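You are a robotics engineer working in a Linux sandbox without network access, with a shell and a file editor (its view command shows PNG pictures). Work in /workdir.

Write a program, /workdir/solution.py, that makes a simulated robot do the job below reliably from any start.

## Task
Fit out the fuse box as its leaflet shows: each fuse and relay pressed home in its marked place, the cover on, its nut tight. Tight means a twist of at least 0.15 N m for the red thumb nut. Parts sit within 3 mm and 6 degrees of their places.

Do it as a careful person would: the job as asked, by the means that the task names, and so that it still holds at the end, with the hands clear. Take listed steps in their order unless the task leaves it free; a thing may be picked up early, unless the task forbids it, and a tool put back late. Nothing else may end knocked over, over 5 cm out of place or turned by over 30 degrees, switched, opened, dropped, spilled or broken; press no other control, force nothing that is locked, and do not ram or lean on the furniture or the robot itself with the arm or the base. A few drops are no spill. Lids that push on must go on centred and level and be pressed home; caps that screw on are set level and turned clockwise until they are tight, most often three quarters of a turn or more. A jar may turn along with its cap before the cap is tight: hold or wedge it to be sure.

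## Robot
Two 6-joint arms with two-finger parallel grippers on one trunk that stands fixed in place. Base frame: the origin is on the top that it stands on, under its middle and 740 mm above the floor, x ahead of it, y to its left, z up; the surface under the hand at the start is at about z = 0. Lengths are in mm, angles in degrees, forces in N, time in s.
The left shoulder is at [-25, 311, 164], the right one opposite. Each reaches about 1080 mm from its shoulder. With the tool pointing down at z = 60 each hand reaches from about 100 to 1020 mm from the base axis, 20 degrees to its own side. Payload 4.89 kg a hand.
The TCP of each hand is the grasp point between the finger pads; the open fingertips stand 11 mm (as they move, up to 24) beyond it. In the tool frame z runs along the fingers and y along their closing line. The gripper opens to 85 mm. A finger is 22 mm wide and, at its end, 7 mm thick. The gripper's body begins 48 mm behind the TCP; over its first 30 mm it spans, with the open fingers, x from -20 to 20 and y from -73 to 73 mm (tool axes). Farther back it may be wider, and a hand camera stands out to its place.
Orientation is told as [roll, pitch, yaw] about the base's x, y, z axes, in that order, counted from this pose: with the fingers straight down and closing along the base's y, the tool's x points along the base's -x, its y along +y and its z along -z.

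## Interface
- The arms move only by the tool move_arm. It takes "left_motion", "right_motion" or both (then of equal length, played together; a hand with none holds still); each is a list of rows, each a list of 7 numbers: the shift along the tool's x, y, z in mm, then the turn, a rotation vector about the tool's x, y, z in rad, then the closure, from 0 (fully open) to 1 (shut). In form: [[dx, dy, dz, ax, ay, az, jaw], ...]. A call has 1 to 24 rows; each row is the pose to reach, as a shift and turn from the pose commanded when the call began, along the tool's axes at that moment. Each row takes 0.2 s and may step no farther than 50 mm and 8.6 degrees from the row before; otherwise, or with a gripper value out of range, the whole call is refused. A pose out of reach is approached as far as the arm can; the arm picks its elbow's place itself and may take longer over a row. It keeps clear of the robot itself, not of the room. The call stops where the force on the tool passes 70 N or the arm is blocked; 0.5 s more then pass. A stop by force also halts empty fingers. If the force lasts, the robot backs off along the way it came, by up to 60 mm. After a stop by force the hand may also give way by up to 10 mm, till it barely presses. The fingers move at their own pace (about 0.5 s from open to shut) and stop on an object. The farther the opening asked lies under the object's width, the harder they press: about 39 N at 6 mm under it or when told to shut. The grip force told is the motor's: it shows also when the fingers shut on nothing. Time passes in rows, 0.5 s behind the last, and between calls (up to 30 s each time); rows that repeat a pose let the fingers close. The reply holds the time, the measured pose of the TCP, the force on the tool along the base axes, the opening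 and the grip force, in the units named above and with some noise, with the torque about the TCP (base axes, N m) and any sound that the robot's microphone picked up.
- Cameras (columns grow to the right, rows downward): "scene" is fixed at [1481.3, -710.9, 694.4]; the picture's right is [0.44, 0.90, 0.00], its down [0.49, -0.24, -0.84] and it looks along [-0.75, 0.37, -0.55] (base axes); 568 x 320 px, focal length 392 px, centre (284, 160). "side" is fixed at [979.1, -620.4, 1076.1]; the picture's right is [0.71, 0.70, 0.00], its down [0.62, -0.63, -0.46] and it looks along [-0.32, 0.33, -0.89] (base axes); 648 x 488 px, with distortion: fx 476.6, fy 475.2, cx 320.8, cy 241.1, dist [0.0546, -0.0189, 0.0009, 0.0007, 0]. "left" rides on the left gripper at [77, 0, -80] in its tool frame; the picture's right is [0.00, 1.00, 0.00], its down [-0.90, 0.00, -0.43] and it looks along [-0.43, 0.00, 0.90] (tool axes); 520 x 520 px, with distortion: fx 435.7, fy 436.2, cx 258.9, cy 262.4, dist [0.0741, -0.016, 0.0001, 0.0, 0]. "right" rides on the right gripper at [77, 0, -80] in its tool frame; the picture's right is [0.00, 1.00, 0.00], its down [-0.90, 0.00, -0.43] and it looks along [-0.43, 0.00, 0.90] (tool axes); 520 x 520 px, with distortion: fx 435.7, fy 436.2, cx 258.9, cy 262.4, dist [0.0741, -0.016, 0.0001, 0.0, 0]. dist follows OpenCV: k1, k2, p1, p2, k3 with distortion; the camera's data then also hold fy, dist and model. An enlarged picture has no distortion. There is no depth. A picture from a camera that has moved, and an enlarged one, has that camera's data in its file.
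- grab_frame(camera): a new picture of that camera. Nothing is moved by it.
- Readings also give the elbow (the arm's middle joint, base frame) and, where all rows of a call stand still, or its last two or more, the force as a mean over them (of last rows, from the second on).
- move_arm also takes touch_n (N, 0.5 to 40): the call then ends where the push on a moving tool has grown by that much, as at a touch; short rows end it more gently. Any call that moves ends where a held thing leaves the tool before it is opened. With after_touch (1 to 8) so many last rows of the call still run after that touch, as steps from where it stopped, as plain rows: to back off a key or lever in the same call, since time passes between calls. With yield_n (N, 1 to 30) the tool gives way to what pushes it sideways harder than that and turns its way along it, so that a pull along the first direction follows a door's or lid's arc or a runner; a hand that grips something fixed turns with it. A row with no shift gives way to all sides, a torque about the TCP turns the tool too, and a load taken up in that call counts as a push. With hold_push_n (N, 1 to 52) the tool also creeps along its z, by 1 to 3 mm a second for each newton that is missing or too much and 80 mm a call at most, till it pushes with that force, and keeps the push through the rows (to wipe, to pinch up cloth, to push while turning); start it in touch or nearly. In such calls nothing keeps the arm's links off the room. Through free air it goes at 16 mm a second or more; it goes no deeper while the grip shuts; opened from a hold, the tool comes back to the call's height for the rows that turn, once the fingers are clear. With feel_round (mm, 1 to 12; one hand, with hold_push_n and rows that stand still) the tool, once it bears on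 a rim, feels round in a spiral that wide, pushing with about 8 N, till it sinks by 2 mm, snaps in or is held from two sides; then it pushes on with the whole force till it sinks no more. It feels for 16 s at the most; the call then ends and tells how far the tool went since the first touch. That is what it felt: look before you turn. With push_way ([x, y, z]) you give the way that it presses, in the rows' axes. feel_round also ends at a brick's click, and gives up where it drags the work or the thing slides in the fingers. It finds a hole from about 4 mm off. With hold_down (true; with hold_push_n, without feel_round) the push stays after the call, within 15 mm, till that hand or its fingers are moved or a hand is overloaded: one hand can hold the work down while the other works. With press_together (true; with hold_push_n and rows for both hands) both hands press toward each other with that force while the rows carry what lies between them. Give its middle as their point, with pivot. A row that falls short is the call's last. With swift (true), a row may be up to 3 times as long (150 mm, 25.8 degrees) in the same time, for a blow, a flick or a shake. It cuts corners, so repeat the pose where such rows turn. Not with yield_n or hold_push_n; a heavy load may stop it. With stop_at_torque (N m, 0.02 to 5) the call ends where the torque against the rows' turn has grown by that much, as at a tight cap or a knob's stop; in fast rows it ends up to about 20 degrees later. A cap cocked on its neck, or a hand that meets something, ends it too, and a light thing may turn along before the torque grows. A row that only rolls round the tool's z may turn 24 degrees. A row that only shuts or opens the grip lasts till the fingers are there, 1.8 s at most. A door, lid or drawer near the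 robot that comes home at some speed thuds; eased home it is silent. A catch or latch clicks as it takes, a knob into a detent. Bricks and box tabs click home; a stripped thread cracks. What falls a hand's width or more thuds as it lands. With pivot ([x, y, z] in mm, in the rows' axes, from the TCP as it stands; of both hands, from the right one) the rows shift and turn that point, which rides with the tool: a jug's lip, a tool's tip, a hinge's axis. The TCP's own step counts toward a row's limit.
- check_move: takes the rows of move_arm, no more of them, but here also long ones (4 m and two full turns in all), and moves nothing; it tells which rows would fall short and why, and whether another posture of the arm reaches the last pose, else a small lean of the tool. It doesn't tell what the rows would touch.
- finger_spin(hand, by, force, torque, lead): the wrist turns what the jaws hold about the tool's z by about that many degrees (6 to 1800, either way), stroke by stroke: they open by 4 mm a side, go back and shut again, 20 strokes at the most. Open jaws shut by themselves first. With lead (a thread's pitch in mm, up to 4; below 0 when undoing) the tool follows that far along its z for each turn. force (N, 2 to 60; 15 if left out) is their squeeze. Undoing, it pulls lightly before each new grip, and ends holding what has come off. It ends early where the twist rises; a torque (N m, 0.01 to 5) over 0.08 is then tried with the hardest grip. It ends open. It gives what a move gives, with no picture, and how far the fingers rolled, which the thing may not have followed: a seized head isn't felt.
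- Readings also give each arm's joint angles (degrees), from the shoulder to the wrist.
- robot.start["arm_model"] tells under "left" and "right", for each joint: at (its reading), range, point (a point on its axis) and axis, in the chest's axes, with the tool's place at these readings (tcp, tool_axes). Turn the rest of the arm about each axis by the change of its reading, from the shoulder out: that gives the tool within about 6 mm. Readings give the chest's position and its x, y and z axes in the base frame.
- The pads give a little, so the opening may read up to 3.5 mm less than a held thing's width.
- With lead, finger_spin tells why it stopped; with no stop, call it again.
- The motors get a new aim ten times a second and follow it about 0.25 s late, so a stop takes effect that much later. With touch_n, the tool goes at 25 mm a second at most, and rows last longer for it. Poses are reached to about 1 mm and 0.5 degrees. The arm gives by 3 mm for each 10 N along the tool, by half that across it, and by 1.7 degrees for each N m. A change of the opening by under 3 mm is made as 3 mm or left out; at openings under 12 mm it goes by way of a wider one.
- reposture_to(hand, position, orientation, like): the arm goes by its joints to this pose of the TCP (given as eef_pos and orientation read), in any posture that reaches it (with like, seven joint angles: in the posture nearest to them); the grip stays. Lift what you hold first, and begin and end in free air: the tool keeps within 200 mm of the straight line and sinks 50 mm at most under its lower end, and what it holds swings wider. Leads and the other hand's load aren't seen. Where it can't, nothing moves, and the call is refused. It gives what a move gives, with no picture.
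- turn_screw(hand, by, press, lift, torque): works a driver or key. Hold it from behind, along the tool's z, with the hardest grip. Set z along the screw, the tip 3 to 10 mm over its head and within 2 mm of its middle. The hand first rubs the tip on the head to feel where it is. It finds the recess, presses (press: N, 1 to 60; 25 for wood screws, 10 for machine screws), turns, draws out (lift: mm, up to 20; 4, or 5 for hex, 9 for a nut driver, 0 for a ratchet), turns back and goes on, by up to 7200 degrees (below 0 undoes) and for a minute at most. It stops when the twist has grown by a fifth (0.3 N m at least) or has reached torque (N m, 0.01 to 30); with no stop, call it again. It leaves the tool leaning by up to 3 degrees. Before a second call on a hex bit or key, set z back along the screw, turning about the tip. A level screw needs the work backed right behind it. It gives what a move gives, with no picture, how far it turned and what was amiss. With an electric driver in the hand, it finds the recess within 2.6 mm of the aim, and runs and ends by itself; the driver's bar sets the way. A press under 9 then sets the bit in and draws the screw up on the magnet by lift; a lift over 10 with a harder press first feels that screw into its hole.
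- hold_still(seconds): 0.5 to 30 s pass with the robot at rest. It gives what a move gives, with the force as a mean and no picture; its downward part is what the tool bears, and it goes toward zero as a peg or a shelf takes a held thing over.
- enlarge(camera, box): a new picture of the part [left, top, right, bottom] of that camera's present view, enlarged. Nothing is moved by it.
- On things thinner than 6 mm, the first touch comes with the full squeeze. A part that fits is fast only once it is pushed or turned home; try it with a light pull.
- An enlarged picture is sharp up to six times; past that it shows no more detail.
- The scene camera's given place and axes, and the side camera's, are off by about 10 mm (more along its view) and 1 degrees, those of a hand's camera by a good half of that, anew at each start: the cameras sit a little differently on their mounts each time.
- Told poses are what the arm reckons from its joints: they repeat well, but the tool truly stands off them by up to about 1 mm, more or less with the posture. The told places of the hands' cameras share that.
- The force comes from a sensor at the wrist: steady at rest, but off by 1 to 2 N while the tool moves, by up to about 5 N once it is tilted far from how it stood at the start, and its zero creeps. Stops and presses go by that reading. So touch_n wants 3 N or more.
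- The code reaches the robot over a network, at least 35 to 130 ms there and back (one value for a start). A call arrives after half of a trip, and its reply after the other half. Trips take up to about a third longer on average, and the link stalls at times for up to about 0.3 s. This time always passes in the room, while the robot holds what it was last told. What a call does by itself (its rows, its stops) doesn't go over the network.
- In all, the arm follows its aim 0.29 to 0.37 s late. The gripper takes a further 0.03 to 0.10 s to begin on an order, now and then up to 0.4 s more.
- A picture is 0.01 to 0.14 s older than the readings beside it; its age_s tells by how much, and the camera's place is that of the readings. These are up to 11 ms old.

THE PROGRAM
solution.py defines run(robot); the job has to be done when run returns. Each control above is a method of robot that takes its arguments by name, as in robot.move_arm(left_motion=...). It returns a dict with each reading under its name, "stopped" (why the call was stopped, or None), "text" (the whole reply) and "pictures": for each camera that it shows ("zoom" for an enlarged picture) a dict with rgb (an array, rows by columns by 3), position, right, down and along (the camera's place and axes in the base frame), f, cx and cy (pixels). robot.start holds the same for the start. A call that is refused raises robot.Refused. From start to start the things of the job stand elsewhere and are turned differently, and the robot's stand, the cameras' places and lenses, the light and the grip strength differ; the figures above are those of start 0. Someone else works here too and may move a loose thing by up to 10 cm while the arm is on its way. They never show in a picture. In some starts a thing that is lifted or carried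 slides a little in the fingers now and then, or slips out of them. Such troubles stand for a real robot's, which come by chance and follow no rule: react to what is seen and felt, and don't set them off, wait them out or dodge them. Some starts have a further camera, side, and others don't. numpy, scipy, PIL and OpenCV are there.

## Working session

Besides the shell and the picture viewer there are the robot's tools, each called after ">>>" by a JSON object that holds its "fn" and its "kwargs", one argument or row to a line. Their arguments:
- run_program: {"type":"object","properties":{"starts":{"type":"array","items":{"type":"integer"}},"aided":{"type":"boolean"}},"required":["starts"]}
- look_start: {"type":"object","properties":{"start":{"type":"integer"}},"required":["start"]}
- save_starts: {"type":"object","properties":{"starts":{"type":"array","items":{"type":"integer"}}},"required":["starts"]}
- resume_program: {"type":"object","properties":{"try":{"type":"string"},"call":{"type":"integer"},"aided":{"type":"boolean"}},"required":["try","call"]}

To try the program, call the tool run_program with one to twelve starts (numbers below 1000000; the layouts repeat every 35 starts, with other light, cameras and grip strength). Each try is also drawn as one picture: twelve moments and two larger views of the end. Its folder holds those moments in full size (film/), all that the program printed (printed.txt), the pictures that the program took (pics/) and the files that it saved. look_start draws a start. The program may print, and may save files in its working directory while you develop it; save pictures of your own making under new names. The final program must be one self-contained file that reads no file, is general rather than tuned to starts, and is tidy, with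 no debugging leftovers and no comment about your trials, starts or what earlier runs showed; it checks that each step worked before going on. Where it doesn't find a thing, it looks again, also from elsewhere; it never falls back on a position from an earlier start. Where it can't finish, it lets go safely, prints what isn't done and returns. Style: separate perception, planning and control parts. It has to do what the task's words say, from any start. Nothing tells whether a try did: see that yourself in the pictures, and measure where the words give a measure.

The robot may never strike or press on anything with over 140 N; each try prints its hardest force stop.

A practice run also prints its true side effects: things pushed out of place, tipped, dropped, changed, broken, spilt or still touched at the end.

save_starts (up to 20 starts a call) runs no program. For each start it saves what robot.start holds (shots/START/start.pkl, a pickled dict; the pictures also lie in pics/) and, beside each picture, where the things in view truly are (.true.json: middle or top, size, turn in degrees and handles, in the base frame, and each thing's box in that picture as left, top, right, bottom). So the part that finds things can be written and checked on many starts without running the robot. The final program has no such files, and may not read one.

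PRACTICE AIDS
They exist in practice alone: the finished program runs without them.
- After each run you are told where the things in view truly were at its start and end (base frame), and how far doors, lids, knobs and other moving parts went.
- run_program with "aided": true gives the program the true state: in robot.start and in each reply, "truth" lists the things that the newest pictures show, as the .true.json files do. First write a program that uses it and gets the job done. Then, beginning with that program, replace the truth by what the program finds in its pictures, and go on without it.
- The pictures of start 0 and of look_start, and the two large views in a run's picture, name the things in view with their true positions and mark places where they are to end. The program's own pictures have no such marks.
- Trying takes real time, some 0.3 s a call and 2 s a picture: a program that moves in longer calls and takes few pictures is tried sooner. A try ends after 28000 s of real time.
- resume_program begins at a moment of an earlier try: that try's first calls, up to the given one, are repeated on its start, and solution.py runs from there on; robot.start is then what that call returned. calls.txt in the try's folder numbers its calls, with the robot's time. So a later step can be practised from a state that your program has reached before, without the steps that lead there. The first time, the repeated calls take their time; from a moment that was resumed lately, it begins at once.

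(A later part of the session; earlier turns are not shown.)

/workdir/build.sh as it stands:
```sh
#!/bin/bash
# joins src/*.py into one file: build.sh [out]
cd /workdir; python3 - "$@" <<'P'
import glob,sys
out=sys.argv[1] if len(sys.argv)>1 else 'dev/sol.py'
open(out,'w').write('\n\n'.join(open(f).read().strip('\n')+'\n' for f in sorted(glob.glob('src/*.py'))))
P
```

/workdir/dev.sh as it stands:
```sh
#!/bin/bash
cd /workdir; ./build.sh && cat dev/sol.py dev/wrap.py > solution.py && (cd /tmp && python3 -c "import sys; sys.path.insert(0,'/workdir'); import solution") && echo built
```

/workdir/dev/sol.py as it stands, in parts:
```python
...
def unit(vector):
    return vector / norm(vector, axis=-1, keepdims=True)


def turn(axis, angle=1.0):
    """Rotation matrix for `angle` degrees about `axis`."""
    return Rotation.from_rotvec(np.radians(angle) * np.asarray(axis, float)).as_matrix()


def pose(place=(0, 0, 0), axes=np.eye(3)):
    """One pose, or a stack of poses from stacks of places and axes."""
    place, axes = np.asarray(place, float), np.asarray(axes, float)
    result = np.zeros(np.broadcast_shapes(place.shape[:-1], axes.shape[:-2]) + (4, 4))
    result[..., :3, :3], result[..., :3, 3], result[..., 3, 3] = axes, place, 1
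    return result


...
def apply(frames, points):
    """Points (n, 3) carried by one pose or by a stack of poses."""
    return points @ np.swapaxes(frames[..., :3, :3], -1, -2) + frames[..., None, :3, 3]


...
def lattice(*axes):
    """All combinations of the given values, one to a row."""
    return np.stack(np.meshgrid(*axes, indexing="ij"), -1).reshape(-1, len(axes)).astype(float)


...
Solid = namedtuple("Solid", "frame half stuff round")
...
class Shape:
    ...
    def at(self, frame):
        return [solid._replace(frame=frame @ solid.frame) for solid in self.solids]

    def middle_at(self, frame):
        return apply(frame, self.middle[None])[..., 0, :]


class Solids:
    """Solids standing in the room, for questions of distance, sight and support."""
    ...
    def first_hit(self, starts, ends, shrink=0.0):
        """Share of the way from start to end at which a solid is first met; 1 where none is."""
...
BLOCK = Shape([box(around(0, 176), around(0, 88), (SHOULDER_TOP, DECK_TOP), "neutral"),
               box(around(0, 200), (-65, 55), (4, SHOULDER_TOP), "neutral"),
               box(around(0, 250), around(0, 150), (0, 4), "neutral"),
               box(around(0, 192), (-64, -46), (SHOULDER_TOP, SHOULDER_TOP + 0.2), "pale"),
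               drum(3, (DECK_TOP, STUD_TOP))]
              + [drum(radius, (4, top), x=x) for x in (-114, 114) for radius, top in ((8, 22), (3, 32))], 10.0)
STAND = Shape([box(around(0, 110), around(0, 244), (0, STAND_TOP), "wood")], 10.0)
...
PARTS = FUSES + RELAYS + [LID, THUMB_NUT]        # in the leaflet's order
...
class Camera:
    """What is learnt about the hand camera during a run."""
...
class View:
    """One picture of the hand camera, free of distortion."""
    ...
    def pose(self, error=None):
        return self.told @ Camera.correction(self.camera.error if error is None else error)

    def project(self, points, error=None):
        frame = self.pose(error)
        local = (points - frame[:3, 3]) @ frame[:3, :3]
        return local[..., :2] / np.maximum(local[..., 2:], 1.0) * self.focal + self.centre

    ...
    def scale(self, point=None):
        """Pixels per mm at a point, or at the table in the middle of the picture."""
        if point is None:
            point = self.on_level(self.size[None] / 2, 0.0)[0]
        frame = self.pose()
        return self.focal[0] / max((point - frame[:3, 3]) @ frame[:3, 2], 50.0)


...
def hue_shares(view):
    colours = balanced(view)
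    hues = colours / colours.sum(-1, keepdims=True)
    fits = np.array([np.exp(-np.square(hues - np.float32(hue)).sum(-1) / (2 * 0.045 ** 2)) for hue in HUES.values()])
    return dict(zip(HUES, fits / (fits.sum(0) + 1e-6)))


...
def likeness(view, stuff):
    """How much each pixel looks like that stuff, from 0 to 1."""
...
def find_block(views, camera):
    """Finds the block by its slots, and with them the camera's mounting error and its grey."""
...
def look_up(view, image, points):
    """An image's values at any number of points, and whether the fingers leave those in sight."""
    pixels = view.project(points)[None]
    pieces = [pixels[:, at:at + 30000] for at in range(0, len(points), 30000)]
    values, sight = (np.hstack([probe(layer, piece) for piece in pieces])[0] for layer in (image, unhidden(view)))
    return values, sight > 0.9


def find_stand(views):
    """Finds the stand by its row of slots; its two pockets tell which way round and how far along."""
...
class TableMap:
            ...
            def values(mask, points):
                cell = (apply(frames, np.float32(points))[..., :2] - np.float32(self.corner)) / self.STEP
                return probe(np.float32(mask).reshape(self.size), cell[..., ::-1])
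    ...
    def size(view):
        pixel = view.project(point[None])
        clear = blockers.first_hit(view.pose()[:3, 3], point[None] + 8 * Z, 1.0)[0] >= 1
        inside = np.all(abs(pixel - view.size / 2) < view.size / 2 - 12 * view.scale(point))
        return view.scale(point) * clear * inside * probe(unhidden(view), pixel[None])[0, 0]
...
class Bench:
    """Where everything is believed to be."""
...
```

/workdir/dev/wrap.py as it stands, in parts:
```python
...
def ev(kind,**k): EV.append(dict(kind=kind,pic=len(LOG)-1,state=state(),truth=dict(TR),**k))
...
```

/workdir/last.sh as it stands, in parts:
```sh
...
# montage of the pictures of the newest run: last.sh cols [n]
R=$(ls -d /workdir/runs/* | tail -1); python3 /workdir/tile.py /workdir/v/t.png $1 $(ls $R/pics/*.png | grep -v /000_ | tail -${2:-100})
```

```bash
cd /workdir; cat src/g_routes.py src/h_grasps.py src/i_control.py
```

```text
# ======================================================================
# Planning: the arm, the room it needs, and routes
# ======================================================================

SHOULDER = np.array([60.0, -420.0, 164.0])
UPPER_ARM, FOREARM, SIDE_STEP, WRIST_STEP, HAND_LENGTH = 425.0, 392.0, 134.0, 100.0, 242.0
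FULL_STRETCH = 811.0              # from the shoulder to the wrist, with the elbow still a little bent
ROW_SHIFT, ROW_TURN = 36.0, 7.5   # the longest steps of a route
PASSING_ROOM = 13.0               # clearance kept while travelling


class Posture:
    """The right arm's posture, elbow up, for a stack of tool poses."""

    def __init__(self, tools):
        wrist = tools[:, :3, 3] - HAND_LENGTH * tools[:, :3, 2] - SHOULDER
        radius = np.maximum(norm(wrist[:, :2], axis=1), SIDE_STEP)
        swing = np.degrees(np.arctan2(wrist[:, 1], wrist[:, 0]) - np.arcsin(SIDE_STEP / radius))
        self.plane = pose(SHOULDER, turn(swing[:, None] * Z))
        local = inv(self.plane) @ tools
        pitch, bend, roll = Rotation.from_matrix(local[:, :3, :3] @ DOWNWARD).as_euler("YXZ", degrees=True).T
        self.angles = np.c_[swing, pitch, bend, roll]
        link = turn(pitch[:, None] * Y)
        self.wrist = pose((local[:, :3, 3] - HAND_LENGTH * local[:, :3, 2] - WRIST_STEP * link[:, :, 0]) * (1, 0, 1), link)
        self.stretch = norm(self.wrist[:, :3, 3], axis=1)
        self.possible = ((self.stretch < FULL_STRETCH) & (radius > 280) & (abs(pitch) < 75)
                         & (bend > -50) & (bend < 72) & (abs(roll) < 170))

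    @staticmethod
    def tool_axes(angles):
        return turn(angles[:, :1] * Z) @ Rotation.from_euler("YXZ", angles[:, 1:], degrees=True).as_matrix() @ DOWNWARD

    def links(self):
        """Boxes round the upper arm, the forearm and the wrist; each frame is a stack."""
        place, stretch = self.wrist[:, :3, 3], np.minimum(self.stretch, FULL_STRETCH)
        slope = np.arctan2(place[:, 2], place[:, 0]) + np.arccos(
            np.clip((UPPER_ARM ** 2 + stretch ** 2 - FOREARM ** 2) / (2 * UPPER_ARM * stretch), -1, 1))
        upper = pose(axes=turn(-np.degrees(slope)[:, None] * Y))
        elbow = UPPER_ARM * upper[:, :3, 0]
        along = unit(place - elbow)
        fore = pose(elbow, np.stack([along, np.broadcast_to(Y, along.shape), np.cross(along, Y)], -1))
        boxes = [(upper, box((0, UPPER_ARM + 55), (70, 200), around(0, 115))),
                 (fore, box((-55, FOREARM + 42), (-55, 70), around(0, 92))),
                 (self.wrist, box((-62, 60), (70, SIDE_STEP + 44), around(0, 88)))]
        return [solid._replace(frame=self.plane @ frame @ solid.frame) for frame, solid in boxes]


def hand_solids(gap):
    """Boxes round the whole hand in the tool's frame, its bulkier parts with room to spare."""
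    tip = fingertip(gap)
    knee = np.array([0, np.interp(gap, [0, 40, 85], [55.5, 60.5, 62]), -64 - 0.28 * gap])
    reach = np.array([0, gap / 2 + 25.5, tip - 51]) - knee
    link = box(around(0, 34), around(0, 15), (-6, norm(reach) + 6))
    link = link._replace(frame=pose(knee, turn(X, -np.degrees(np.arctan2(reach[1], reach[2])))) @ link.frame)
    return finger_solids(gap) + [
        link, link._replace(frame=flat_pose(0, 0, 180) @ link.frame),               # outer links
        box(around(0, 34), around(0, 2 * knee[1]), (-94, knee[2])),                 # their drivers
        box(around(0, 41), around(0, gap + 26), (-80, tip - 42)),                   # inner links
        box(around(0, 80), around(0, 84), (-108, -75)),                             # palm
        box((35, 106), around(0, 44), (-122, -74)),                                 # camera
        box((-72, -35), around(0, 50), (-124, -74)),                                # counterweight
        box(around(0, 88), around(0, 54), (-310, -108)), box(around(0, 54), around(0, 88), (-310, -108))]


def separation(frames, first_half, second_half):
    """Gaps between pairs of boxes (separating axes); `frames` place the second box in the first one's frame."""
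    axes, place, size = frames[:, :3, :3], frames[:, :3, 3], abs(frames[:, :3, :3])
    first = abs(place) - first_half - np.einsum("nij,nj->ni", size, second_half)
    second = abs(np.einsum("ni,nij->nj", place, axes)) - second_half - np.einsum("ni,nij->nj", first_half, size)
    a, b = [1, 2, 0], [2, 0, 1]
    edges = (abs(place[:, b, None] * axes[:, a] - place[:, a, None] * axes[:, b])
             - first_half[:, a, None] * size[:, b] - first_half[:, b, None] * size[:, a]
             - second_half[:, None, a] * size[:, :, b] - second_half[:, None, b] * size[:, :, a])
    edges = np.where(size < 0.999, edges / np.sqrt(np.maximum(1 - size ** 2, 1e-6)), -np.inf)
    return np.max([first.max(1), second.max(1), edges.max((1, 2))], axis=0)


class Room:
    """Tells how much room the arm has among some solids, and finds routes between them."""

    def __init__(self, solids):
        self.solids = Solids(solids)

    def gaps(self, movers, enough):
        """For boxes whose frames are stacks: the least gap in each pose, and how crowded it is in all."""
        count = len(movers[0].frame)
        least, crowding = np.full(count, enough), np.zeros(count)
        for mover in movers:
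            centres = apply(self.solids.inverse, mover.frame[:, :3, 3])
            rough = norm(np.maximum(abs(centres) - self.solids.half, 0), axis=-1) - norm(mover.half)
            solid, index = np.nonzero(rough < enough)
            gaps = separation(self.solids.inverse[solid] @ mover.frame[index], self.solids.half[solid, 0],
                              np.broadcast_to(mover.half, (len(index), 3)))
            np.minimum.at(least, index, gaps)
            np.add.at(crowding, index, np.square(np.maximum(1 - gaps / enough, 0)))
        return least, crowding

    def clearance(self, tools, gap, load=(), enough=8.0):
        """The least gap (very low where the arm can't take the pose) and a cost of being cramped, for each pose."""
        posture = Posture(tools)
        hand = [solid._replace(frame=tools @ solid.frame) for solid in hand_solids(gap) + list(load)]
        least, crowding = self.gaps(hand + posture.links(), enough)
        return np.where(posture.possible, least, -99.0), crowding + np.square(np.maximum(posture.stretch - 780, 0) / 25)

    def way_out(self, tool, gap, load):
        """The nearest pose, turned as the tool is, from which there is room to travel; None if there is none."""
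        ways = lattice([-1, 0, 1], [-1, 0, 1], [0, 1])
        shifts = np.concatenate([length * ways for length in (20, 45, 80)])
        shifts = shifts[np.argsort(norm(shifts * (1, 1, 0.5), axis=1), kind="stable")]
        sweeps = pose(np.linspace(0, 1, 7)[:, None, None] * shifts).reshape(-1, 4, 4) @ tool
        gaps = self.clearance(sweeps, gap, load, PASSING_ROOM + 2)[0].reshape(7, -1)
        usable = (gaps[-1] >= PASSING_ROOM + 2) & (gaps[1:].min(0) >= np.minimum(gaps[0], 3) - 0.5)
        return pose(shifts[usable.argmax()]) @ tool if usable.any() else None

    def route(self, start, end, gap, load=()):
        """Legs from one tool pose to another: out, up, across, down and in, as low as is safe. None if there is no way."""
        def room_on(leg):
            steady = np.all(abs(np.diff(Posture(leg).angles, axis=0)) < 30)
            return self.clearance(leg, gap, load, PASSING_ROOM)[0] if steady else np.array([-99])

        direct = glide(start, end, 3)
        if max(difference(start, end)) < 20 and room_on(direct).min() > min(room_on(direct[[0, 0]]).min() - 0.5, 1.5):
            return [glide(start, end)]
        leave, arrive = self.way_out(start, gap, load), self.way_out(end, gap, load)
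        if leave is None or arrive is None:
            return None
        for detour, level in itertools.product((None, 0, -90), np.arange(min(leave[2, 3], arrive[2, 3]), 420, 30.0)):
            first, last = (within_reach(raised(tool, max(level - tool[2, 3], 0))) for tool in (leave, arrive))
            corners = [first, last]
            if detour is not None:
                corners = [first, pose(detour * Y) @ first, pose(detour * Y) @ last, last]
                corners.insert(2, tool_pose((*(corners[1] + corners[2])[:2, 3] / 2, level + 40), (0, 0, 0)))
            corners = [leave] + [within_reach(corner) for corner in corners] + [arrive]
            if all(room_on(glide(a, b, 2)).min() >= PASSING_ROOM for a, b in zip(corners, corners[1:])):
                corners = [start] + corners + [end]
                return [glide(a, b) for a, b in zip(corners, corners[1:]) if max(difference(a, b)) > 0.1]
        return None


def within_reach(tool):
    """The pose, drawn back toward the shoulder as far as it has to be."""
    for _ in range(40):
        posture = Posture(tool[None])
        if posture.stretch[0] < FULL_STRETCH:
            break
        tool = pose((FULL_STRETCH - 4 - posture.stretch[0]) * posture.plane[0, :3, 0]) @ tool
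    return tool


def glide(start, end, least=1):
    """Poses from start to end, the TCP on a straight line and the wrist's joints turning evenly."""
    first, last = Posture(np.array([start, end])).angles
    count = max(norm(end[:3, 3] - start[:3, 3]) / ROW_SHIFT, least)
    while True:
        shares = np.linspace(0, 1, int(np.ceil(count)) + 1)[:, None]
        axes = Rotation.from_matrix(Posture.tool_axes(first + shares * (last - first)))
        steepest = np.degrees((axes[:-1].inv() * axes[1:]).magnitude().max())
        if steepest <= ROW_TURN:
            return pose(start[:3, 3] + shares * (end - start)[:3, 3], axes.as_matrix())
        count = np.ceil(count) * steepest / ROW_TURN


def look_poses(room, point, distance, gap):
    """Tool poses from which the hand camera has a free view of a point, the roomiest first."""
    angles = lattice([-25, 0, 25], [-35, -20, 0, 20], np.arange(-180, 180, 30))
    axes = Rotation.from_euler("YXZ", angles[:, [1, 0, 2]], degrees=True).as_matrix() @ DOWNWARD
    eyes = point - distance * axes @ CAMERA_AXIS
    tools = pose(eyes - axes @ CAMERA_PLACE, axes)
    least, crowding = room.clearance(tools, gap, enough=30.0)
    steepness = -(axes @ CAMERA_AXIS)[:, 2]
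    usable = (least > PASSING_ROOM + 3) & (steepness > 0.65) & (room.solids.first_hit(eyes, np.tile(point + 10 * Z, (len(eyes), 1))) > 0.94)
    return tools[usable], eyes[usable], (crowding + 3 * (1 - steepness))[usable]


def wrist_travel(tool, tools):
    """How far the wrist's joints turn between one pose and each of some others, in degrees."""
    return abs(Posture(tools).angles - Posture(tool[None]).angles).max(1)
# ======================================================================
# Planning: grasps, and where to take a part next
# ======================================================================

PAD_WIDTH, PAD_LENGTH = 22.0, 38.0
PLAY = 7.5                        # how much wider than a part the fingers open
PICK_HOVER = 60.0                 # height over a grasp from which the part gets a last look
SEAT, UPRIGHT, FLAT = 0, 1, 2     # kinds of goal, best first: home, ready to be taken from above, or merely in the open

Hold = namedtuple("Hold", "tool width")      # the tool's pose in the part's frame, and the width between the pads
Goal = namedtuple("Goal", "rank fixture place entry hover lean")
Goal.__doc__ = """A part's place in a fixture's frame, the depth it enters there, the height to come from, the tool's greatest lean."""


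def grasps(part, frame):
    """Tool poses that pinch the part's body, with the widths between the pads and the grips' qualities."""
    body = part.shape.at(frame)[0]
    axes, centre = body.frame[:3, :3], body.frame[:3, 3]
    normals = [turn(Z, angle) @ X for angle in np.arange(0, 360, 15 if body.round else 90)]
    trials = lattice(np.arange(-45, 46, 7.5), [1.8, 4, 6.5, 9], np.arange(-18, 19, 1.5))
    lean, rise, shift = np.radians(trials[:, :1]), trials[:, 1:2], trials[:, 2:]
    tools, widths, qualities = [], [], []
    for normal in normals + [Z, -Z] * (part.kind == "nut"):
        closing = axes @ normal
        if abs(closing[2]) > 0.6:
            continue
        up = Z if normal[2] == 0 else X
        across = np.cross(up, normal)
        width = 2 * (body.half[0] if body.round and normal[2] == 0 else abs(body.half @ normal))
        breadth = 3.0 if body.round and normal[2] == 0 else abs(body.half @ across)
        face = lattice(cells(breadth, 1.0), cells(body.half @ up, 1.0)) @ np.array([across, up]) @ axes.T
        down = unit(closing * closing[2] - Z)
        sideways = np.cross(closing, down)
        z, x = np.cos(lean) * down + np.sin(lean) * sideways, np.cos(lean) * sideways - np.sin(lean) * down
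        tips = shift * sideways + ((face @ down).max() + 0.5 - rise - abs(np.sin(lean)) * PAD_WIDTH / 2) * down
        depth, aside = (np.sum(tips * way, axis=1, keepdims=True) - way @ face.T for way in (z, x))
        touched = (depth > 0) & (depth < PAD_LENGTH) & (abs(aside) < PAD_WIDTH / 2)
        area = touched.sum(1)
        offset = abs(touched @ (face @ sideways)) / np.maximum(area, 1)
        if body.round and normal[2] == 0:
            offset += abs(np.where(lean == 0, shift, 0)[:, 0]) / 2
        good = (area > 28) & (offset < (0.4 if body.round else 7.0))
        places = centre + tips - fingertip(width) * z
        tools.append(pose(places, np.stack([x, np.broadcast_to(closing, x.shape), z], -1))[good])
        widths.append(np.full(good.sum(), width))
        qualities.append((np.log(np.minimum(area / len(face), 0.5) + 0.01) - 0.15 * offset - 0.5 * lean[:, 0] ** 2)[good])
    return np.concatenate(tools), np.concatenate(widths), np.concatenate(qualities)


def goals(part):
    """Every place to which the part may be taken."""
    flips = [flat_pose(0, 0, yaw) for yaw in (0, 180)]
    turns = [flat_pose(0, 0, yaw) for yaw in np.arange(0, 360, 30)]
    open_top = [pose((x, y, STAND_TOP)) for x, y in ((-25, -95), (-25, 0), (-25, 92))]
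    if part.kind == "cover":
        return ([Goal(SEAT, "block", part.seat @ flip, 25, 98, 47) for flip in flips]
                + [Goal(UPRIGHT, "stand", flat_pose(0, y, 90, STAND_TOP) @ flip, 0, 40, 47) for y in (-25, 0) for flip in flips])
    if part.kind == "nut":
        return ([Goal(SEAT, "block", part.seat @ way, 0, 30, 4) for way in turns]
                + [Goal(UPRIGHT, "stand", spot @ way, 0, 40, 70) for spot in open_top for way in turns])
    lying = [Goal(FLAT, "stand", spot @ flat_pose(0, 10, 90, height) @ pose(axes=axes) @ flip, 0, 40, 50)
             for spot in open_top for axes, height in RESTS[part.kind][:1] for flip in flips]
    if part.kind == "fuse":
        upright = [Goal(UPRIGHT, "stand", pose(slot + 2.5 * Z, turn(Z, 90)) @ flip, BLADE_LENGTH - 2.5, 45, 70)
                   for slot in STAND_SLOTS.points for flip in flips]
    else:
        upright = [Goal(UPRIGHT, "stand", raised(spot, 11) @ way, 0, 40, 70) for spot in open_top for way in turns[::3]]
    return [Goal(SEAT, "block", part.seat @ flip, BLADE_LENGTH, 52, 25) for flip in flips] + upright + lying


class Planner:
    """Chooses grasps and goals for one part among the things on the bench."""

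    def __init__(self, bench, part):
        self.bench, self.part = bench, part
        self.room = Room(bench.solids(part))

    def costs_at(self, tools, widths, hover):
        """The cost of going down to each pose from above with the fingers round the part; infinite if it can't be done."""
        costs = np.zeros(len(tools))
        for height, shut in ((0, False), (0, True), (hover / 2, False), (hover, False)):
            for width in np.unique(widths):
                chosen = np.flatnonzero((widths == width) & np.isfinite(costs))
                if len(chosen):
                    least, crowding = self.room.clearance(raised(tools[chosen], height), width if shut else width + PLAY)
                    costs[chosen] += np.where(least > (0.8 if height == 0 else 2.0), 0 if shut else crowding / 4, np.inf)
        return costs

    def costs_of_goal(self, goal, holds, widths):
        """The cost of reaching a goal with each hold (the tool's pose in the part's frame)."""
        frame = self.bench.fixtures[goal.fixture] @ goal.place
        costs = np.full(len(holds), np.inf)
        if goal.rank != SEAT and not self.is_free(frame):
            return costs
        tools = frame @ holds
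        lean = angle_between(tools[:, :3, 2], -Z)
        chosen = lean < goal.lean
        if goal.rank == SEAT and self.part.kind == "nut":
            chosen &= norm(holds[:, :2, 3], axis=1) < 1.2
        if chosen.any():
            costs[chosen] = self.costs_at(tools[chosen], widths[chosen], goal.hover)
        costs += 3 * np.maximum(0.6 + (tools[:, :3, :3] @ CAMERA_AXIS)[:, 2], 0)          # a flat view shows little
        if goal.rank == SEAT:
            costs += lean / 20 + (2.0 * abs(holds[:, 1, 1]) if self.part.kind in ("fuse", "relay") else 0)
        return costs

    def cost_of_goal(self, goal, hold):
        return self.costs_of_goal(goal, hold.tool[None], np.array([hold.width]))[0]

    def can_grasp(self, hold):
        grasp = self.bench.places[self.part.name] @ hold.tool
        return np.isfinite(self.costs_at(grasp[None], np.array([hold.width]), PICK_HOVER)[0])

    def is_free(self, frame):
        """Whether the part, put down there, is well clear of the other loose parts."""
        others = Room(self.bench.loose_solids(self.part))
        return others.gaps(self.part.shape.at(frame[None]), 22.0)[0][0] >= 22

    def load(self, hold):
        return self.part.shape.at(inv(hold))

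    def hover_over(self, goal, hold):
        return raised(self.bench.fixtures[goal.fixture] @ goal.place @ hold, goal.hover)

    def choose_grasp(self, tool, ranks, shunned=()):
        """The best grasp for the best kind of goal that can be reached; None if there is none."""
        frame = self.bench.places[self.part.name]
        tools, widths, qualities = grasps(self.part, frame)
        costs = self.costs_at(tools, widths, PICK_HOVER) - qualities + wrist_travel(tool, tools) / 200
        for failed in shunned:
            costs += 1.5 * (angle_between(tools[:, :3, :3].swapaxes(1, 2), failed[:3, :3].T).max(1) < 12)
        order = np.argsort(costs)[:np.isfinite(costs).sum()]
        tools, widths, costs = tools[order], widths[order], costs[order]
        holds = inv(frame) @ tools
        for rank in ranks if len(tools) else ():
            options = [goal for goal in goals(self.part) if goal.rank == rank]
            totals = np.array([costs + self.costs_of_goal(goal, holds, widths) for goal in options]).reshape(-1, len(tools))
            for best in np.argsort(totals, axis=None)[:min(np.isfinite(totals).sum(), 12)]:
                goal, index = options[best // len(tools)], best % len(tools)
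                if self.room.route(raised(tools[index], PICK_HOVER), self.hover_over(goal, holds[index]),
                                   widths[index], self.load(holds[index])) is not None:
                    return Hold(holds[index], widths[index])
        return None

    def choose_goal(self, tool, hold, ranks):
        """The best goal for a part that is in the hand."""
        options = [goal for goal in goals(self.part) if goal.rank in ranks]
        costs = np.array([100 * goal.rank + self.cost_of_goal(goal, hold) for goal in options])
        costs += wrist_travel(tool, np.array([self.hover_over(goal, hold.tool) for goal in options])) / 200
        for index in np.argsort(costs)[:min(np.isfinite(costs).sum(), 12)]:
            if self.room.route(tool, self.hover_over(options[index], hold.tool), hold.width, self.load(hold.tool)) is not None:
                return options[index]
        return None

    def choose_slide(self):
        """The shift over the table that best frees a part for a grasp; None if there is none."""
        frame, shape = self.bench.places[self.part.name], self.part.shape
        shifts = np.array([length * turn(Z, angle) @ X for length in (6, 12, 18, 26, 38, 55, 80, 120) for angle in np.arange(0, 360, 22.5)])
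        ends = shape.middle_at(frame) + shifts
        sweeps = pose(np.linspace(0, 1, 9)[:, None, None] * shifts + 1.5 * Z).reshape(-1, 4, 4) @ frame
        gaps = self.room.gaps(shape.at(sweeps), 1.0)[0].reshape(9, -1)
        underneath = self.room.solids.height(np.r_[ends, shape.middle_at(frame)[None]])
        usable = ((gaps.min(0) >= gaps[0] - 0.3) & (depth_within(self.bench.outline, ends) > 12)
                  & (abs(underneath[:-1] - underneath[-1]) < 6))
        tools, widths, qualities = grasps(self.part, frame)
        sample = np.argsort(-qualities)[:len(tools) // 2:max(len(tools) // 120, 1)]
        shifts = shifts[usable]
        trials = (pose(shifts)[:, None] @ tools[sample]).reshape(-1, 4, 4)
        costs = self.costs_at(trials, np.tile(widths[sample], len(shifts)), PICK_HOVER).reshape(-1, len(sample))
        costs = np.sort(costs - qualities[sample], axis=1)[:, min(3, len(sample) - 1)] + norm(shifts, axis=1) / 60
        for index in np.argsort(costs)[:min(np.isfinite(costs).sum(), 10)]:
            tool = self.pressing_pose(frame, shifts[index])
            if tool is not None:
                return tool, shifts[index]
        return None

    def pressing_pose(self, frame, shift):
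        """The tool's pose with its shut fingertips on top of the part, such that it can move by `shift`."""
        body = self.part.shape.at(frame)[0]
        top = body.frame[:3, 3] + Z * min(body.half / np.maximum(abs(body.frame[2, :3]), 1e-6))
        angles = lattice(np.arange(-45, 31, 15), np.arange(-30, 46, 15), np.arange(-180, 180, 30))
        axes = Rotation.from_euler("YXZ", angles, degrees=True).as_matrix() @ DOWNWARD
        corners = lattice([-PAD_WIDTH / 2, PAD_WIDTH / 2], [-7, 7], [fingertip(0)]) @ axes.swapaxes(1, 2)
        lowest = corners[..., 2:] < corners[..., 2:].min(1, keepdims=True) + 0.1
        tools = pose(top - (corners * lowest).sum(1) / lowest.sum(1), axes)
        costs = angle_between(axes[:, :, 2], -Z) / 20
        for offset in (0 * shift, shift / 2, shift, PICK_HOVER * Z, shift + PICK_HOVER * Z):
            least, crowding = self.room.clearance(pose(offset) @ tools, 0.0)
            costs += np.where(least > 2, crowding, np.inf)
        return tools[costs.argmin()] if np.isfinite(costs.min()) else None
# ======================================================================
# Control: moving the right hand
# ======================================================================

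ROWS_A_CALL = 22


class Setback(Exception):
    """A step didn't go as planned; the job goes on from a fresh look."""


class Arm:
    """The right arm, its gripper and its camera."""

    def __init__(self, robot):
        self.robot, self.reply, self.camera = robot, robot.start, Camera()
        self.aim = self.tool          # the pose last commanded
        self.opening = self.gap       # the opening last commanded
        self.heard = ""               # sounds since the last listen()

    @property
    def tool(self):
        return tool_pose(self.reply["right_eef_pos"], self.reply["right_orientation"])

    @property
    def gap(self):
        return self.reply["right_finger_gap"]

    @property
    def force(self):
        return np.array(self.reply["right_wrist_force"])

    def call(self, control, **arguments):
        try:
            self.reply = control(**arguments)
        except self.robot.Refused as refusal:
            raise Setback(f"a move was refused: {refusal}")
        self.heard += str(self.reply.get("heard") or "")
        return self.reply["stopped"]

    def listen(self):
        heard, self.heard = self.heard, ""
        return heard

    def follow(self, tools, **options):
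        """Moves through the poses, a row each; gives the reason if it was stopped."""
        for first in range(0, len(tools), ROWS_A_CALL):
            batch = np.array(tools[first:first + ROWS_A_CALL])
            steps = inv(self.aim) @ batch
            closure = np.full(len(steps), np.clip(1 - self.opening / FULL_GAP, 0, 1))
            rows = np.c_[steps[:, :3, 3], Rotation.from_matrix(steps[:, :3, :3]).as_rotvec(), closure]
            stopped = self.call(self.robot.move_arm, right_motion=rows.tolist(), **options)
            self.aim = self.tool if stopped or "hold_push_n" in options else batch[-1]
            if stopped:
                return stopped
        return None

    def travel(self, legs):
        """Follows the legs of a route through free air, pausing at each corner."""
        stopped = self.follow([tool for leg in legs for tool in (*leg[1:], leg[-1])])
        miss, twist = difference(self.aim, self.tool)
        if miss > 1.8 or twist > 1.0:
            self.aim = self.tool
        if stopped or miss > 10 or twist > 4:
            raise Setback(f"the arm didn't arrive ({stopped or 'out of reach'})")

    def shift(self, vector, step=ROW_SHIFT, **options):
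        """A straight move from the pose last commanded."""
        shares = spread(0, 1, step / max(norm(vector), 1e-3))[1:, None]
        return self.follow([*(pose(shares * vector) @ self.aim), pose(vector) @ self.aim], **options)

    def settle(self, target, tolerance=0.4):
        """Brings the TCP exactly to a pose close by. Short hops free the joints, which stick a little."""
        self.travel([glide(self.aim, target)])
        for number in range(4):
            error = (self.tool - target)[:3, 3]
            if norm(error * (1, 1, 0.5)) < tolerance:
                break
            if number:
                self.aim = pose(0.7 * error) @ self.aim
            self.follow([pose((2, 2, 3)) @ target, target, target])

    def lower(self, depth, careful=10.0, touch=4.0):
        """Goes down by `depth`, slowly over the last part, until something is touched; tells whether it was."""
        drops = np.r_[spread(0, depth - careful, 5.0)[1:] if depth > careful else [],
                      spread(max(depth - careful, 0), depth, 1.5)[1:], depth]
        return self.follow(pose(-drops[:, None] * Z) @ self.aim, touch_n=touch) is not None

    def grip(self, opening):
        self.opening = opening
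        self.follow([self.aim] * 2)

    def push_down(self, force, rows=8, **options):
        """Presses straight down with a steady force, whichever way the tool leans."""
        return self.follow([self.aim] * rows, hold_push_n=force, push_way=(-self.aim[2, :3]).tolist(), **options)

    def picture(self, point=None, size=None):
        """A picture of the whole view, or an enlarged one that is `size` mm wide at a point."""
        if point is None:
            picture = self.robot.grab_frame(camera="right")["pictures"]["right"]
        else:
            wide = self.robot.start["pictures"]["right"]
            x, y, z = apply(inv(self.tool), point[None])[0] - CAMERA_PLACE
            depth, (height, width) = np.array([x, y, z]) @ CAMERA_AXIS, wide["rgb"].shape[:2]
            half = np.clip(wide["f"] * size / 2 / depth, width / 12, min(width, height) / 2 - 1)
            middle = np.array([wide["cx"], wide["cy"]]) + wide["f"] / depth * np.array([y, np.cross(CAMERA_AXIS, Y) @ (x, y, z)])
            middle = np.clip(middle, half, np.array([width, height]) - half - 1)
            corners = np.r_[middle - half, middle + half].round().astype(int).tolist()
            picture = self.robot.enlarge(camera="right", box=corners)["pictures"]["zoom"]
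        return View(picture, self.tool, self.gap, self.camera)

    def park_left_hand(self):
        """Lifts the left hand and takes it aside, out of the right arm's way."""
        rows = [[0, 0, -30 * step, 0, 0, 0, 0] for step in (1, 2, 3)] + [[0, 40 * step, -90, 0, 0, 0, 0] for step in range(1, 7)]
        self.call(self.robot.move_arm, left_motion=rows)
```

```bash
cd /workdir; cat dev/wrap.py; ls runs/014_start0/pics | head -30
```

```text
# ---------------- dev wrapper: logs calls, pictures and truth
import pickle, time, traceback, sys
np.set_printoptions(suppress=True,precision=1,linewidth=250)
LOG=[]; TR={}; OUT=open('trace.txt','w'); JOB=[None]
TN={p.name:{'fuse':'large '+p.name,'relay':p.name,'cover':'clear fuse cover','nut':'red thumb nut'}[p.kind] for p in PARTS}
def say(*a): print(*a,file=OUT,flush=True)
def terr(part,F):
    t=TR.get(TN[part.name])
    if not t: return ''
    c=apply(F,np.array([[0,0,{'fuse':5,'relay':7.5,'nut':7.5,'cover':33.5}[part.kind]]]))[0]
    yaw=np.degrees(np.arctan2(-F[1,2],-F[0,2])) if t['tilt']>30 else yaw_of(F); m=360 if t['tilt']>30 else 180
    return f"err {c-t['centre']} yaw {(yaw-t['yaw']+m/2)%m-m/2:.1f} tilt {angle_between(F[:3,2],Z):.1f}/{t['tilt']}"
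class Spy:
    def __init__(s,r): s.r=r; s.start=r.start; s.Refused=r.Refused; s.n=0; s.note(r.start)
    def note(s,rep):
        for t in rep.get('truth') or []:
            o=TR.get(t['name'])
            if o and 'vent' not in t['name'] and (norm(np.subtract(o['centre'],t['centre']))>2.5 or abs(o['yaw']-t['yaw'])>2) and not(JOB[0] and t['name']==TN.get(getattr(JOB[0],'cur',None))and JOB[0].hold): say('      TRUTH',t['name'],o['centre'],o['yaw'],'->',t['centre'],t['yaw'],t['tilt'])
            TR[t['name']]=t
    def __getattr__(s,k):
        def f(**kw):
            rep=getattr(s.r,k)(**kw); s.n+=1; s.note(rep)
            if k in ('grab_frame','enlarge'):
                a=JOB[0].arm; LOG.append(dict(n=s.n,pic=list(rep['pictures'].values())[0],tool=a.tool,gap=a.gap,truth=rep.get('truth'))); say('    #%d picture %d'%(s.n,len(LOG)-1))
            elif set(kw)-{'right_motion'} or rep['stopped'] or rep.get('heard'):
                say('    #%d'%s.n,k[:6],{a:b for a,b in kw.items() if a not in('right_motion','left_motion','push_way','hand')},rep['right_eef_pos'],rep['right_orientation'],'F',rep['right_wrist_force'],'gap',rep['right_finger_gap'],(rep['stopped'] or '')[:110],{a:b for a,b in rep.items() if a in('heard','the right tool went since the first touch','fingers rolled','stops so far')} or '')
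            return rep
        return f
def hook(owner,name,after=None,before=None):
    g=owner[name] if isinstance(owner,dict) else getattr(owner,name)
    def f(*a,**k):
        if before: before(*a,**k)
        t=time.process_time(); r=g(*a,**k)
        if after: after(r,time.process_time()-t,*a,**k)
        return r
    if isinstance(owner,dict): owner[name]=f
    else: setattr(owner,name,f)
G=globals(); PN={p.name:p for p in PARTS}
def state():
    j=JOB[0]; b=j.bench; return dict(fixtures=dict(b.fixtures),scenery=[tuple(o) for o in b.scenery],outline=b.outline,places=dict(b.places),seated=[p.name for p in b.seated],error=j.arm.camera.error.copy(),white=j.arm.camera.white.copy(),hold=j.hold and tuple(j.hold))
EV=[]
def ev(kind,**k): EV.append(dict(kind=kind,pic=len(LOG)-1,state=state(),truth=dict(TR),**k))
hook(G,'find_parts',lambda r,t,parts,views,bench,region:(ev('find',parts=[p.name for p in parts],nviews=len(views),region=region),[say('  found',n,'%.2f'%s.rating,PN[n].shape.middle_at(s.frame),terr(PN[n],s.frame)) for n,s in r.items()],say('  find %.0fs missing'%t,[p.name for p in parts if p.name not in r])))
hook(G,'refit_part',lambda r,t,part,frame,view,others:(ev('refit',part=part.name,frame=frame,result=r.frame),say('  refit %.2f moved %.1f/%.1f'%(r.rating,*difference(frame@part.shape.body.frame,r.frame@part.shape.body.frame)),terr(part,r.frame))))
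def inhand(r,t,part,frame,view):
    ev('hand',part=part.name,frame=frame,result=r.frame); R=view.tool[:3,:3]
    say('  inhand %.2f'%r.rating,'shift',(part.shape.middle_at(r.frame)-part.shape.middle_at(frame))@R,'turn',Rotation.from_matrix(r.frame[:3,:3]@frame[:3,:3].T).as_rotvec(degrees=True)@R,terr(part,r.frame),'%.1fs'%t)
hook(G,'fit_in_hand',inhand)
def tracked(r,t,s,fx,views,load=()):
    F=s.bench.fixtures[fx]; T=TR.get('fuse '+fx); ev('track',fixture=fx); say('  track',fx,r,F[:2,3],'%.2f'%yaw_of(F),T and (T['centre'][:2],T['yaw']))
hook(Scout,'track',tracked)
hook(Scout,'survey',lambda r,t,s:(ev('survey'),say('survey %.0fs cam'%t,s.arm.camera.error,{k:(F[:2,3],round(float(yaw_of(F)),1)) for k,F in s.bench.fixtures.items()},'scenery',[(o.frame[:2,3].round(),round(float(yaw_of(o.frame))),o.half[:2].round()) for o in s.bench.scenery if o.frame[2,3] in(.5,30)],[(k,v['centre'][:2],v['yaw']) for k,v in TR.items() if 'leaflet' in k])))
hook(Job,'bring_home',lambda r,t,j,p:say('  => %s %.0fs'%(r,t)),lambda j,p:(setattr(j,'cur',p.name),say('==',p.name)))
hook(Planner,'choose_grasp',lambda r,t,s,*a:say(' grasp',r and ('lean %.0f'%angle_between((s.bench.places[s.part.name]@r.tool)[:3,2],-Z),r.tool[:3,3],float(r.width)),'%.1fs'%t))
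hook(Planner,'choose_slide',lambda r,t,s:say(' slide',r and r[1],'%.1fs'%t))
hook(Planner,'choose_goal',lambda r,t,s,*a:say(' goal',r and (r.rank,r.place[:3,3]),'%.1fs'%t))
for _n in ('plug_in','set_down','close_cover','screw_on'): hook(Job,_n,None,lambda j,target,*a:say('  target',target[:3,3],'from',(j.arm.tool-target)[:3,3]))
hook(Job,'recover',None,lambda j,p:say('  !! SETBACK',sys.exc_info()[1]))
def run(robot):
    spy=Spy(robot); JOB[0]=Job(spy)
    try: JOB[0].run()
    except Exception: say(traceback.format_exc()); print(traceback.format_exc()[-600:])
    say('calls',spy.n,'pictures',len(LOG),'cpu %.0f'%time.process_time())
    pickle.dump(dict(log=LOG,events=EV),open('log.pkl','wb'))
000_left.json
000_left.png
000_right.json
000_right.png
000_scene.json
000_scene.png
000_side.json
000_side.png
005_right.json
005_right.png
007_right.json
007_right.png
009_right.json
009_right.png
012_right.json
012_right.png
014_right.json
014_right.png
016_right.json
016_right.png
019_right.json
019_right.png
021_right.json
021_right.png
023_right.json
023_right.png
026_right.json
026_right.png
028_right.json
028_right.png
```

```bash
cd /workdir; cat > dev/lb.py <<'EOF'
import sys,pickle,os,time
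os.environ['OMP_NUM_THREADS']='1';os.environ['OPENBLAS_NUM_THREADS']='1'
os.system('cd /workdir; ./build.sh')
exec(open('/workdir/dev/sol.py').read())
np.set_printoptions(suppress=True,precision=2,linewidth=200)
PN={p.name:p for p in PARTS}
TN={p.name:{'fuse':'large '+p.name,'relay':p.name,'cover':'clear fuse cover','nut':'red thumb nut'}[p.kind] for p in PARTS}
def load(run):
    import glob
    d=pickle.load(open(glob.glob('/workdir/runs/%s*/log.pkl'%run)[0],'rb')); return d['log'],d['events']
def camera_of(ev):
    c=Camera(); c.error=ev['state']['error']; c.white=ev['state']['white']; return c
def bench_of(ev):
    s=ev['state']; b=Bench(); b.fixtures=dict(s['fixtures']); b.scenery=[Solid(*o) for o in s['scenery']]; b.outline=s['outline']; b.places=dict(s['places']); b.seated=[PN[n] for n in s['seated']]; return b
def view_of(log,i,cam): return View(log[i]['pic'],log[i]['tool'],log[i]['gap'],cam)
def draw(view,items,point=None,size=70,out=520,base=None):
    img=view.rgb if base is None else base
    if point is None: o=np.zeros(2); k=out/view.size[0]
    else:
        c=view.project(point[None])[0]; h=size/2*view.scale(point); o=c-h; k=out/(2*h)
    M=np.array([[k,0,-o[0]*k],[0,k,-o[1]*k]]); im=cv2.warpAffine(img,M,(out,out),flags=cv2.INTER_CUBIC)
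    for solids,col in items:
        for s in solids:
            if s.round:
                a=np.linspace(0,2*np.pi,40)
                for z in(-1,1):
                    P=apply(s.frame,np.c_[np.cos(a),np.sin(a),0*a+z]*s.half); p=(view.project(P)-o)*k
                    cv2.polylines(im,[np.int32(p*16)],False,col,1,cv2.LINE_AA,4)
                continue
            C=lattice(*[(-1,1)]*3); p=(view.project(apply(s.frame,C*s.half))-o)*k
            for i in range(8):
                for j in range(i):
                    if abs(C[i]-C[j]).sum()==2: cv2.line(im,tuple(np.int32(np.clip(p[i],-3000,3000)*16).tolist()),tuple(np.int32(np.clip(p[j],-3000,3000)*16).tolist()),col,1,cv2.LINE_AA,4)
    return im
def save(ims,cols=3,name='/workdir/v/t.png'):
    ims=list(ims); 
    while len(ims)%cols: ims.append(np.zeros_like(ims[0]))
    cv2.imwrite(name,np.vstack([np.hstack(ims[i:i+cols]) for i in range(0,len(ims),cols)])[...,::-1])
def grey(a): return np.uint8(np.clip(a,0,1)*255)[...,None].repeat(3,2)
EOF
cat > dev/q1.py <<'EOF'
exec(open('/workdir/dev/lb.py').read())
log,evs=load('014')
e=[e for e in evs if e['kind']=='refit'][1]; cam=camera_of(e); p=PN[e['part']]
v=view_of(log,e['pic'],cam); c=p.shape.middle_at(e['frame'])
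print(cam.white)
save([draw(v,[]),draw(v,[(p.shape.at(e['frame']),(0,255,0)),(p.shape.at(e['result']),(255,0,0))],c),draw(v,[],c,base=grey(likeness(v,'yellow')))])
px=v.project(c[None])[0].astype(int)
for d in range(-60,61,10): print(d,v.rgb[px[1]+d,px[0]+20],hue_shares(v)['yellow'][px[1]+d,px[0]+20])
EOF
python3 dev/q1.py
```

```text
[109. 102.  96.]
-60 [247 194 129] 3.5030946e-05
-50 [242 188 124] 4.647243e-05
-40 [180 141  93] 4.4179054e-05
-30 [138  94  19] 0.7865765
-20 [175 123  20] 0.8844227
-10 [255 238 100] 0.042743653
0 [255 243 114] 0.0053470423
10 [255 242 111] 0.00981219
20 [255 238 102] 0.030974705
30 [255 255 232] 1.5197784e-11
40 [252 204 143] 5.796986e-06
50 [251 199 134] 2.4244036e-05
60 [253 201 134] 3.1101423e-05
```

View /workdir/v/t.png

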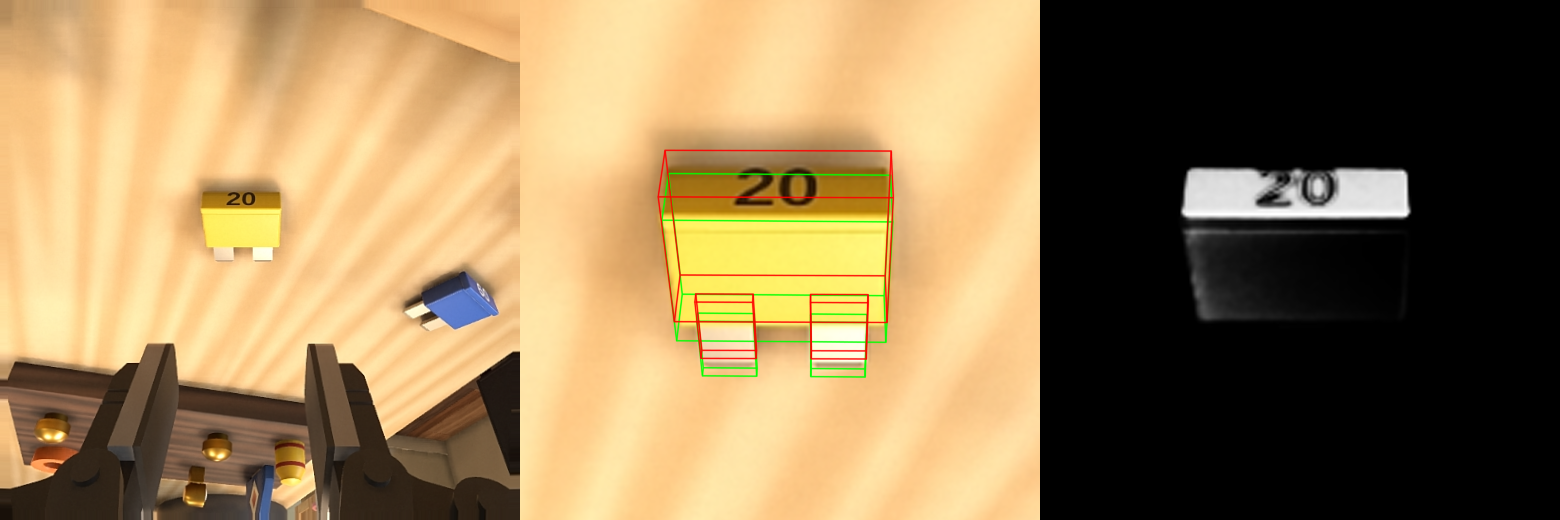

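```bash
cd /workdir; cat dev/t1.py | head -60; cat > dev/q2.py <<'EOF'
exec(open('/workdir/dev/lb.py').read())
log,evs=load('014')
e=[e for e in evs if e['kind']=='survey'][0]; cam=camera_of(e)
spots=np.array([[540,-350,0],[470,-300,0],[760,-390,0],[648,-315,18],[950,-370,0]],float)
for i in range(15):
    v=view_of(log,i,cam); out=[]
    for s in spots:
        P=s+lattice(np.arange(-10,11,4),np.arange(-10,11,4),[0]); val,ok=look_up(v,v.rgb,P)
        out.append(str(np.median(val,0).astype(int)) if ok.all() else '-'*13)
    print(i,v.rgb.mean().round(),np.median(v.rgb),*out)
EOF
python3 dev/q2.py
```

```text
import sys; sys.path.insert(0,'/workdir/dev')
from sol import *
import pickle,time
np.set_printoptions(suppress=True,precision=3,linewidth=200)
STARTS=[35,36,37,38,39,40,41,42,43,44,46]
def load(s):
    d=pickle.load(open(f'/workdir/runs/008_start{s}/log.pkl','rb')); cam=Camera()
    for l in d['log']: l['view']=View(l['pic'],pose(l['p'],l['R']),l['gap'],cam)
    return d,cam
def calib(d,cam):
    V=[l['view'] for l in d['log'][:10]]
    B=[match_pattern(v,BLOCK_SLOTS) for v in V]; b=max((m for m in B if m),key=lambda m:len(m.points)).frame
    b,=calibrate(cam,[[m for m in B if m and len(m.points)>=14]])
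    B=matches_near(V,BLOCK_SLOTS,b,8); b,=calibrate(cam,[B])
    return b,B
COL={'large %s fuse'%c:c for c in 'yellow green orange red blue white'.split()}; COL.update({'black relay':'black','grey relay':'grey','red thumb nut':'nut','clear fuse cover':'cover'})
TN={p.name:{'fuse':'large '+p.name,'relay':p.name,'cover':'clear fuse cover','nut':'red thumb nut'}[p.kind] for p in PARTS}
def err(part,F,t):
    c=apply(F,np.array([[0,0,{'fuse':5,'relay':7.5,'nut':7.5,'cover':33.5}[part.kind]]]))[0]
    tilt=angle_between(F[:3,2],Z)
    yaw=np.degrees(np.arctan2(-F[1,2],-F[0,2])) if t['tilt']>30 else yaw_of(F)
    m=360 if t['tilt']>30 else 180
    return c-t['centre'],0 if part.kind=='nut' else (yaw-t['yaw']+m/2)%m-m/2,tilt-t['tilt']
def draw(view,shape,F,zoom=1,col=(255,0,255),im=None):
    if im is None: im=cv2.resize(view.rgb,None,fx=zoom,fy=zoom,interpolation=cv2.INTER_CUBIC)
    e=apply(inv(F),view.pose()[None,:3,3])[0]; p,a,b=shape.rims.transpose(1,0,2)
    vis=(((e-p)*a).sum(1)>0)|(((e-p)*b).sum(1)>0)
    for u in view.project(apply(F,p[vis].astype(float))): cv2.circle(im,tuple(np.int32(np.clip((u+.5)*zoom-.5,-999,9999)*4)),4,col,-1,cv2.LINE_AA,2)
    return im
0 135.0 129.0 [244 193 128] [249 203 140] [246 200 140] [237 177 108] -------------
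1 123.0 115.0 ------------- ------------- [233 189 132] [234 177 110] [221 175 120]
2 114.0 104.0 ------------- ------------- [248 205 144] ------------- [226 180 121]
3 131.0 120.0 ------------- ------------- [251 207 147] ------------- [236 188 127]
4 145.0 144.0 ------------- ------------- [230 191 135] [229 175 108] [218 175 118]
5 155.0 155.0 [248 198 134] [251 204 142] ------------- [241 182 111] -------------
6 166.0 173.0 ------------- [255 225 155] ------------- [254 199 122] -------------
7 171.0 179.0 [255 208 138] ------------- [255 218 153] [255 198 123] -------------
8 146.0 144.0 ------------- ------------- ------------- ------------- [215 170 113]
9 138.0 121.0 ------------- ------------- ------------- ------------- -------------
10 132.0 123.0 ------------- ------------- [236 194 139] ------------- -------------
11 144.0 146.0 [231 185 126] [235 191 133] ------------- ------------- -------------
12 149.0 152.0 [227 180 123] ------------- ------------- ------------- -------------
13 138.0 139.0 [217 171 115] [233 189 131] ------------- ------------- -------------
14 159.0 163.0 [254 203 138] [255 212 147] ------------- ------------- -------------
```

```bash
cd /workdir; cat > dev/q3.py <<'EOF'
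exec(open('/workdir/dev/lb.py').read())
STARTS=[35,36,37,38,39,40,41,42,43,44,46]
def truth_frame(p,t):
    if t['tilt']>30: R=turn(Z,t['yaw'])@turn(Y,-t['tilt'])
    else: R=turn(Z,t['yaw'])
    return pose(np.array(t['centre'])-R@(0,0,{'fuse':5,'relay':7.5,'nut':7.5,'cover':33.5}[p.kind]),R)
data={}
def gather(V,cam,truth,stand):
    T={t['name']:t for t in truth}
    fr={p.name:truth_frame(p,T[TN[p.name]]) for p in PARTS if TN[p.name] in T}
    allsol=[s for n,f in fr.items() for s in PN[n].shape.at(f)]
    for v in V:
        for p in PARTS:
            if p.name not in fr or p.kind=='cover': continue
            f=fr[p.name]; b=p.shape.body; S=p.shape.faces[p.shape.face_stuff==0]
            loc=abs(S[:,0]-p.shape.middle); keep=((b.half-loc>4)|(abs(S[:,1])>.5)).all(1) if not b.round else (S[:,1,2]>.5)
            P=apply(f,S[keep,0]); N=S[keep,1]@f[:3,:3].T; eye=v.pose()[:3,3]
            ok=(np.sum(unit(eye-P)*N,1)>.45)&(norm(eye-P,axis=1)<450)
            if not ok.any(): continue
            P=P[ok]; P=P[Solids([s for n,f2 in fr.items() if n!=p.name for s in PN[n].shape.at(f2)]+stand).first_hit(eye,P)>=1]
            if not len(P): continue
            val,sight=look_up(v,v.rgb,P); data.setdefault(p.name,[]).append(np.c_[val[sight]/cam.white,val[sight].max(1)])
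        P=lattice(np.arange(480,1000,13),np.arange(-470,-340,13),[0]); P=P[Solids(allsol+stand).first_hit(v.pose()[:3,3],P,-8.)>=1]
        P=P[(P[:,1]>-430)]
        val,sight=look_up(v,v.rgb,P); data.setdefault('wood',[]).append(np.c_[val[sight]/cam.white,val[sight].max(1)][::7])
for s in STARTS:
    d=pickle.load(open(f'/workdir/runs/008_start{s}/log.pkl','rb')); cam=Camera()
    V=[View(l['pic'],pose(l['p'],l['R']),l['gap'],cam) for l in d['log']]
    b=find_block(V[:10],cam); st=find_stand(V[:10]); print(s,cam.white)
    gather(V,cam,d['truth'] if isinstance(d['truth'],list) else list(d['truth'].values()),STAND.at(st)+BLOCK.at(b))
log,evs=load('014'); e=[e for e in evs if e['kind']=='survey'][0]; cam=camera_of(e)
gather([view_of(log,i,cam) for i in range(17)],cam,list(e['truth'].values()),bench_of(e).solids()[1:])
data={k:np.concatenate(v) for k,v in data.items()}; pickle.dump(data,open('dev/colours.pkl','wb'))
EOF
python3 dev/q3.py; python3 -c "import matplotlib; print(matplotlib.__version__)"
```

```text
35 [77. 77. 81.]
36 [91. 88. 85.]
37 [100.  96.  86.]
38 [80.5 80.  78. ]
39 [86. 83. 80.]
40 [95. 90. 89.]
41 [103. 100. 102.]
42 [103.  95.  78.]
43 [69.  63.  58.5]
44 [93.5 87.  82. ]
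46 [99.  96.5 91. ]Traceback (most recent call last):
  File "<string>", line 1, in <module>
    import matplotlib; print(matplotlib.__version__)
    ^^^^^^^^^^^^^^^^^
ModuleNotFoundError: No module named 'matplotlib'
```

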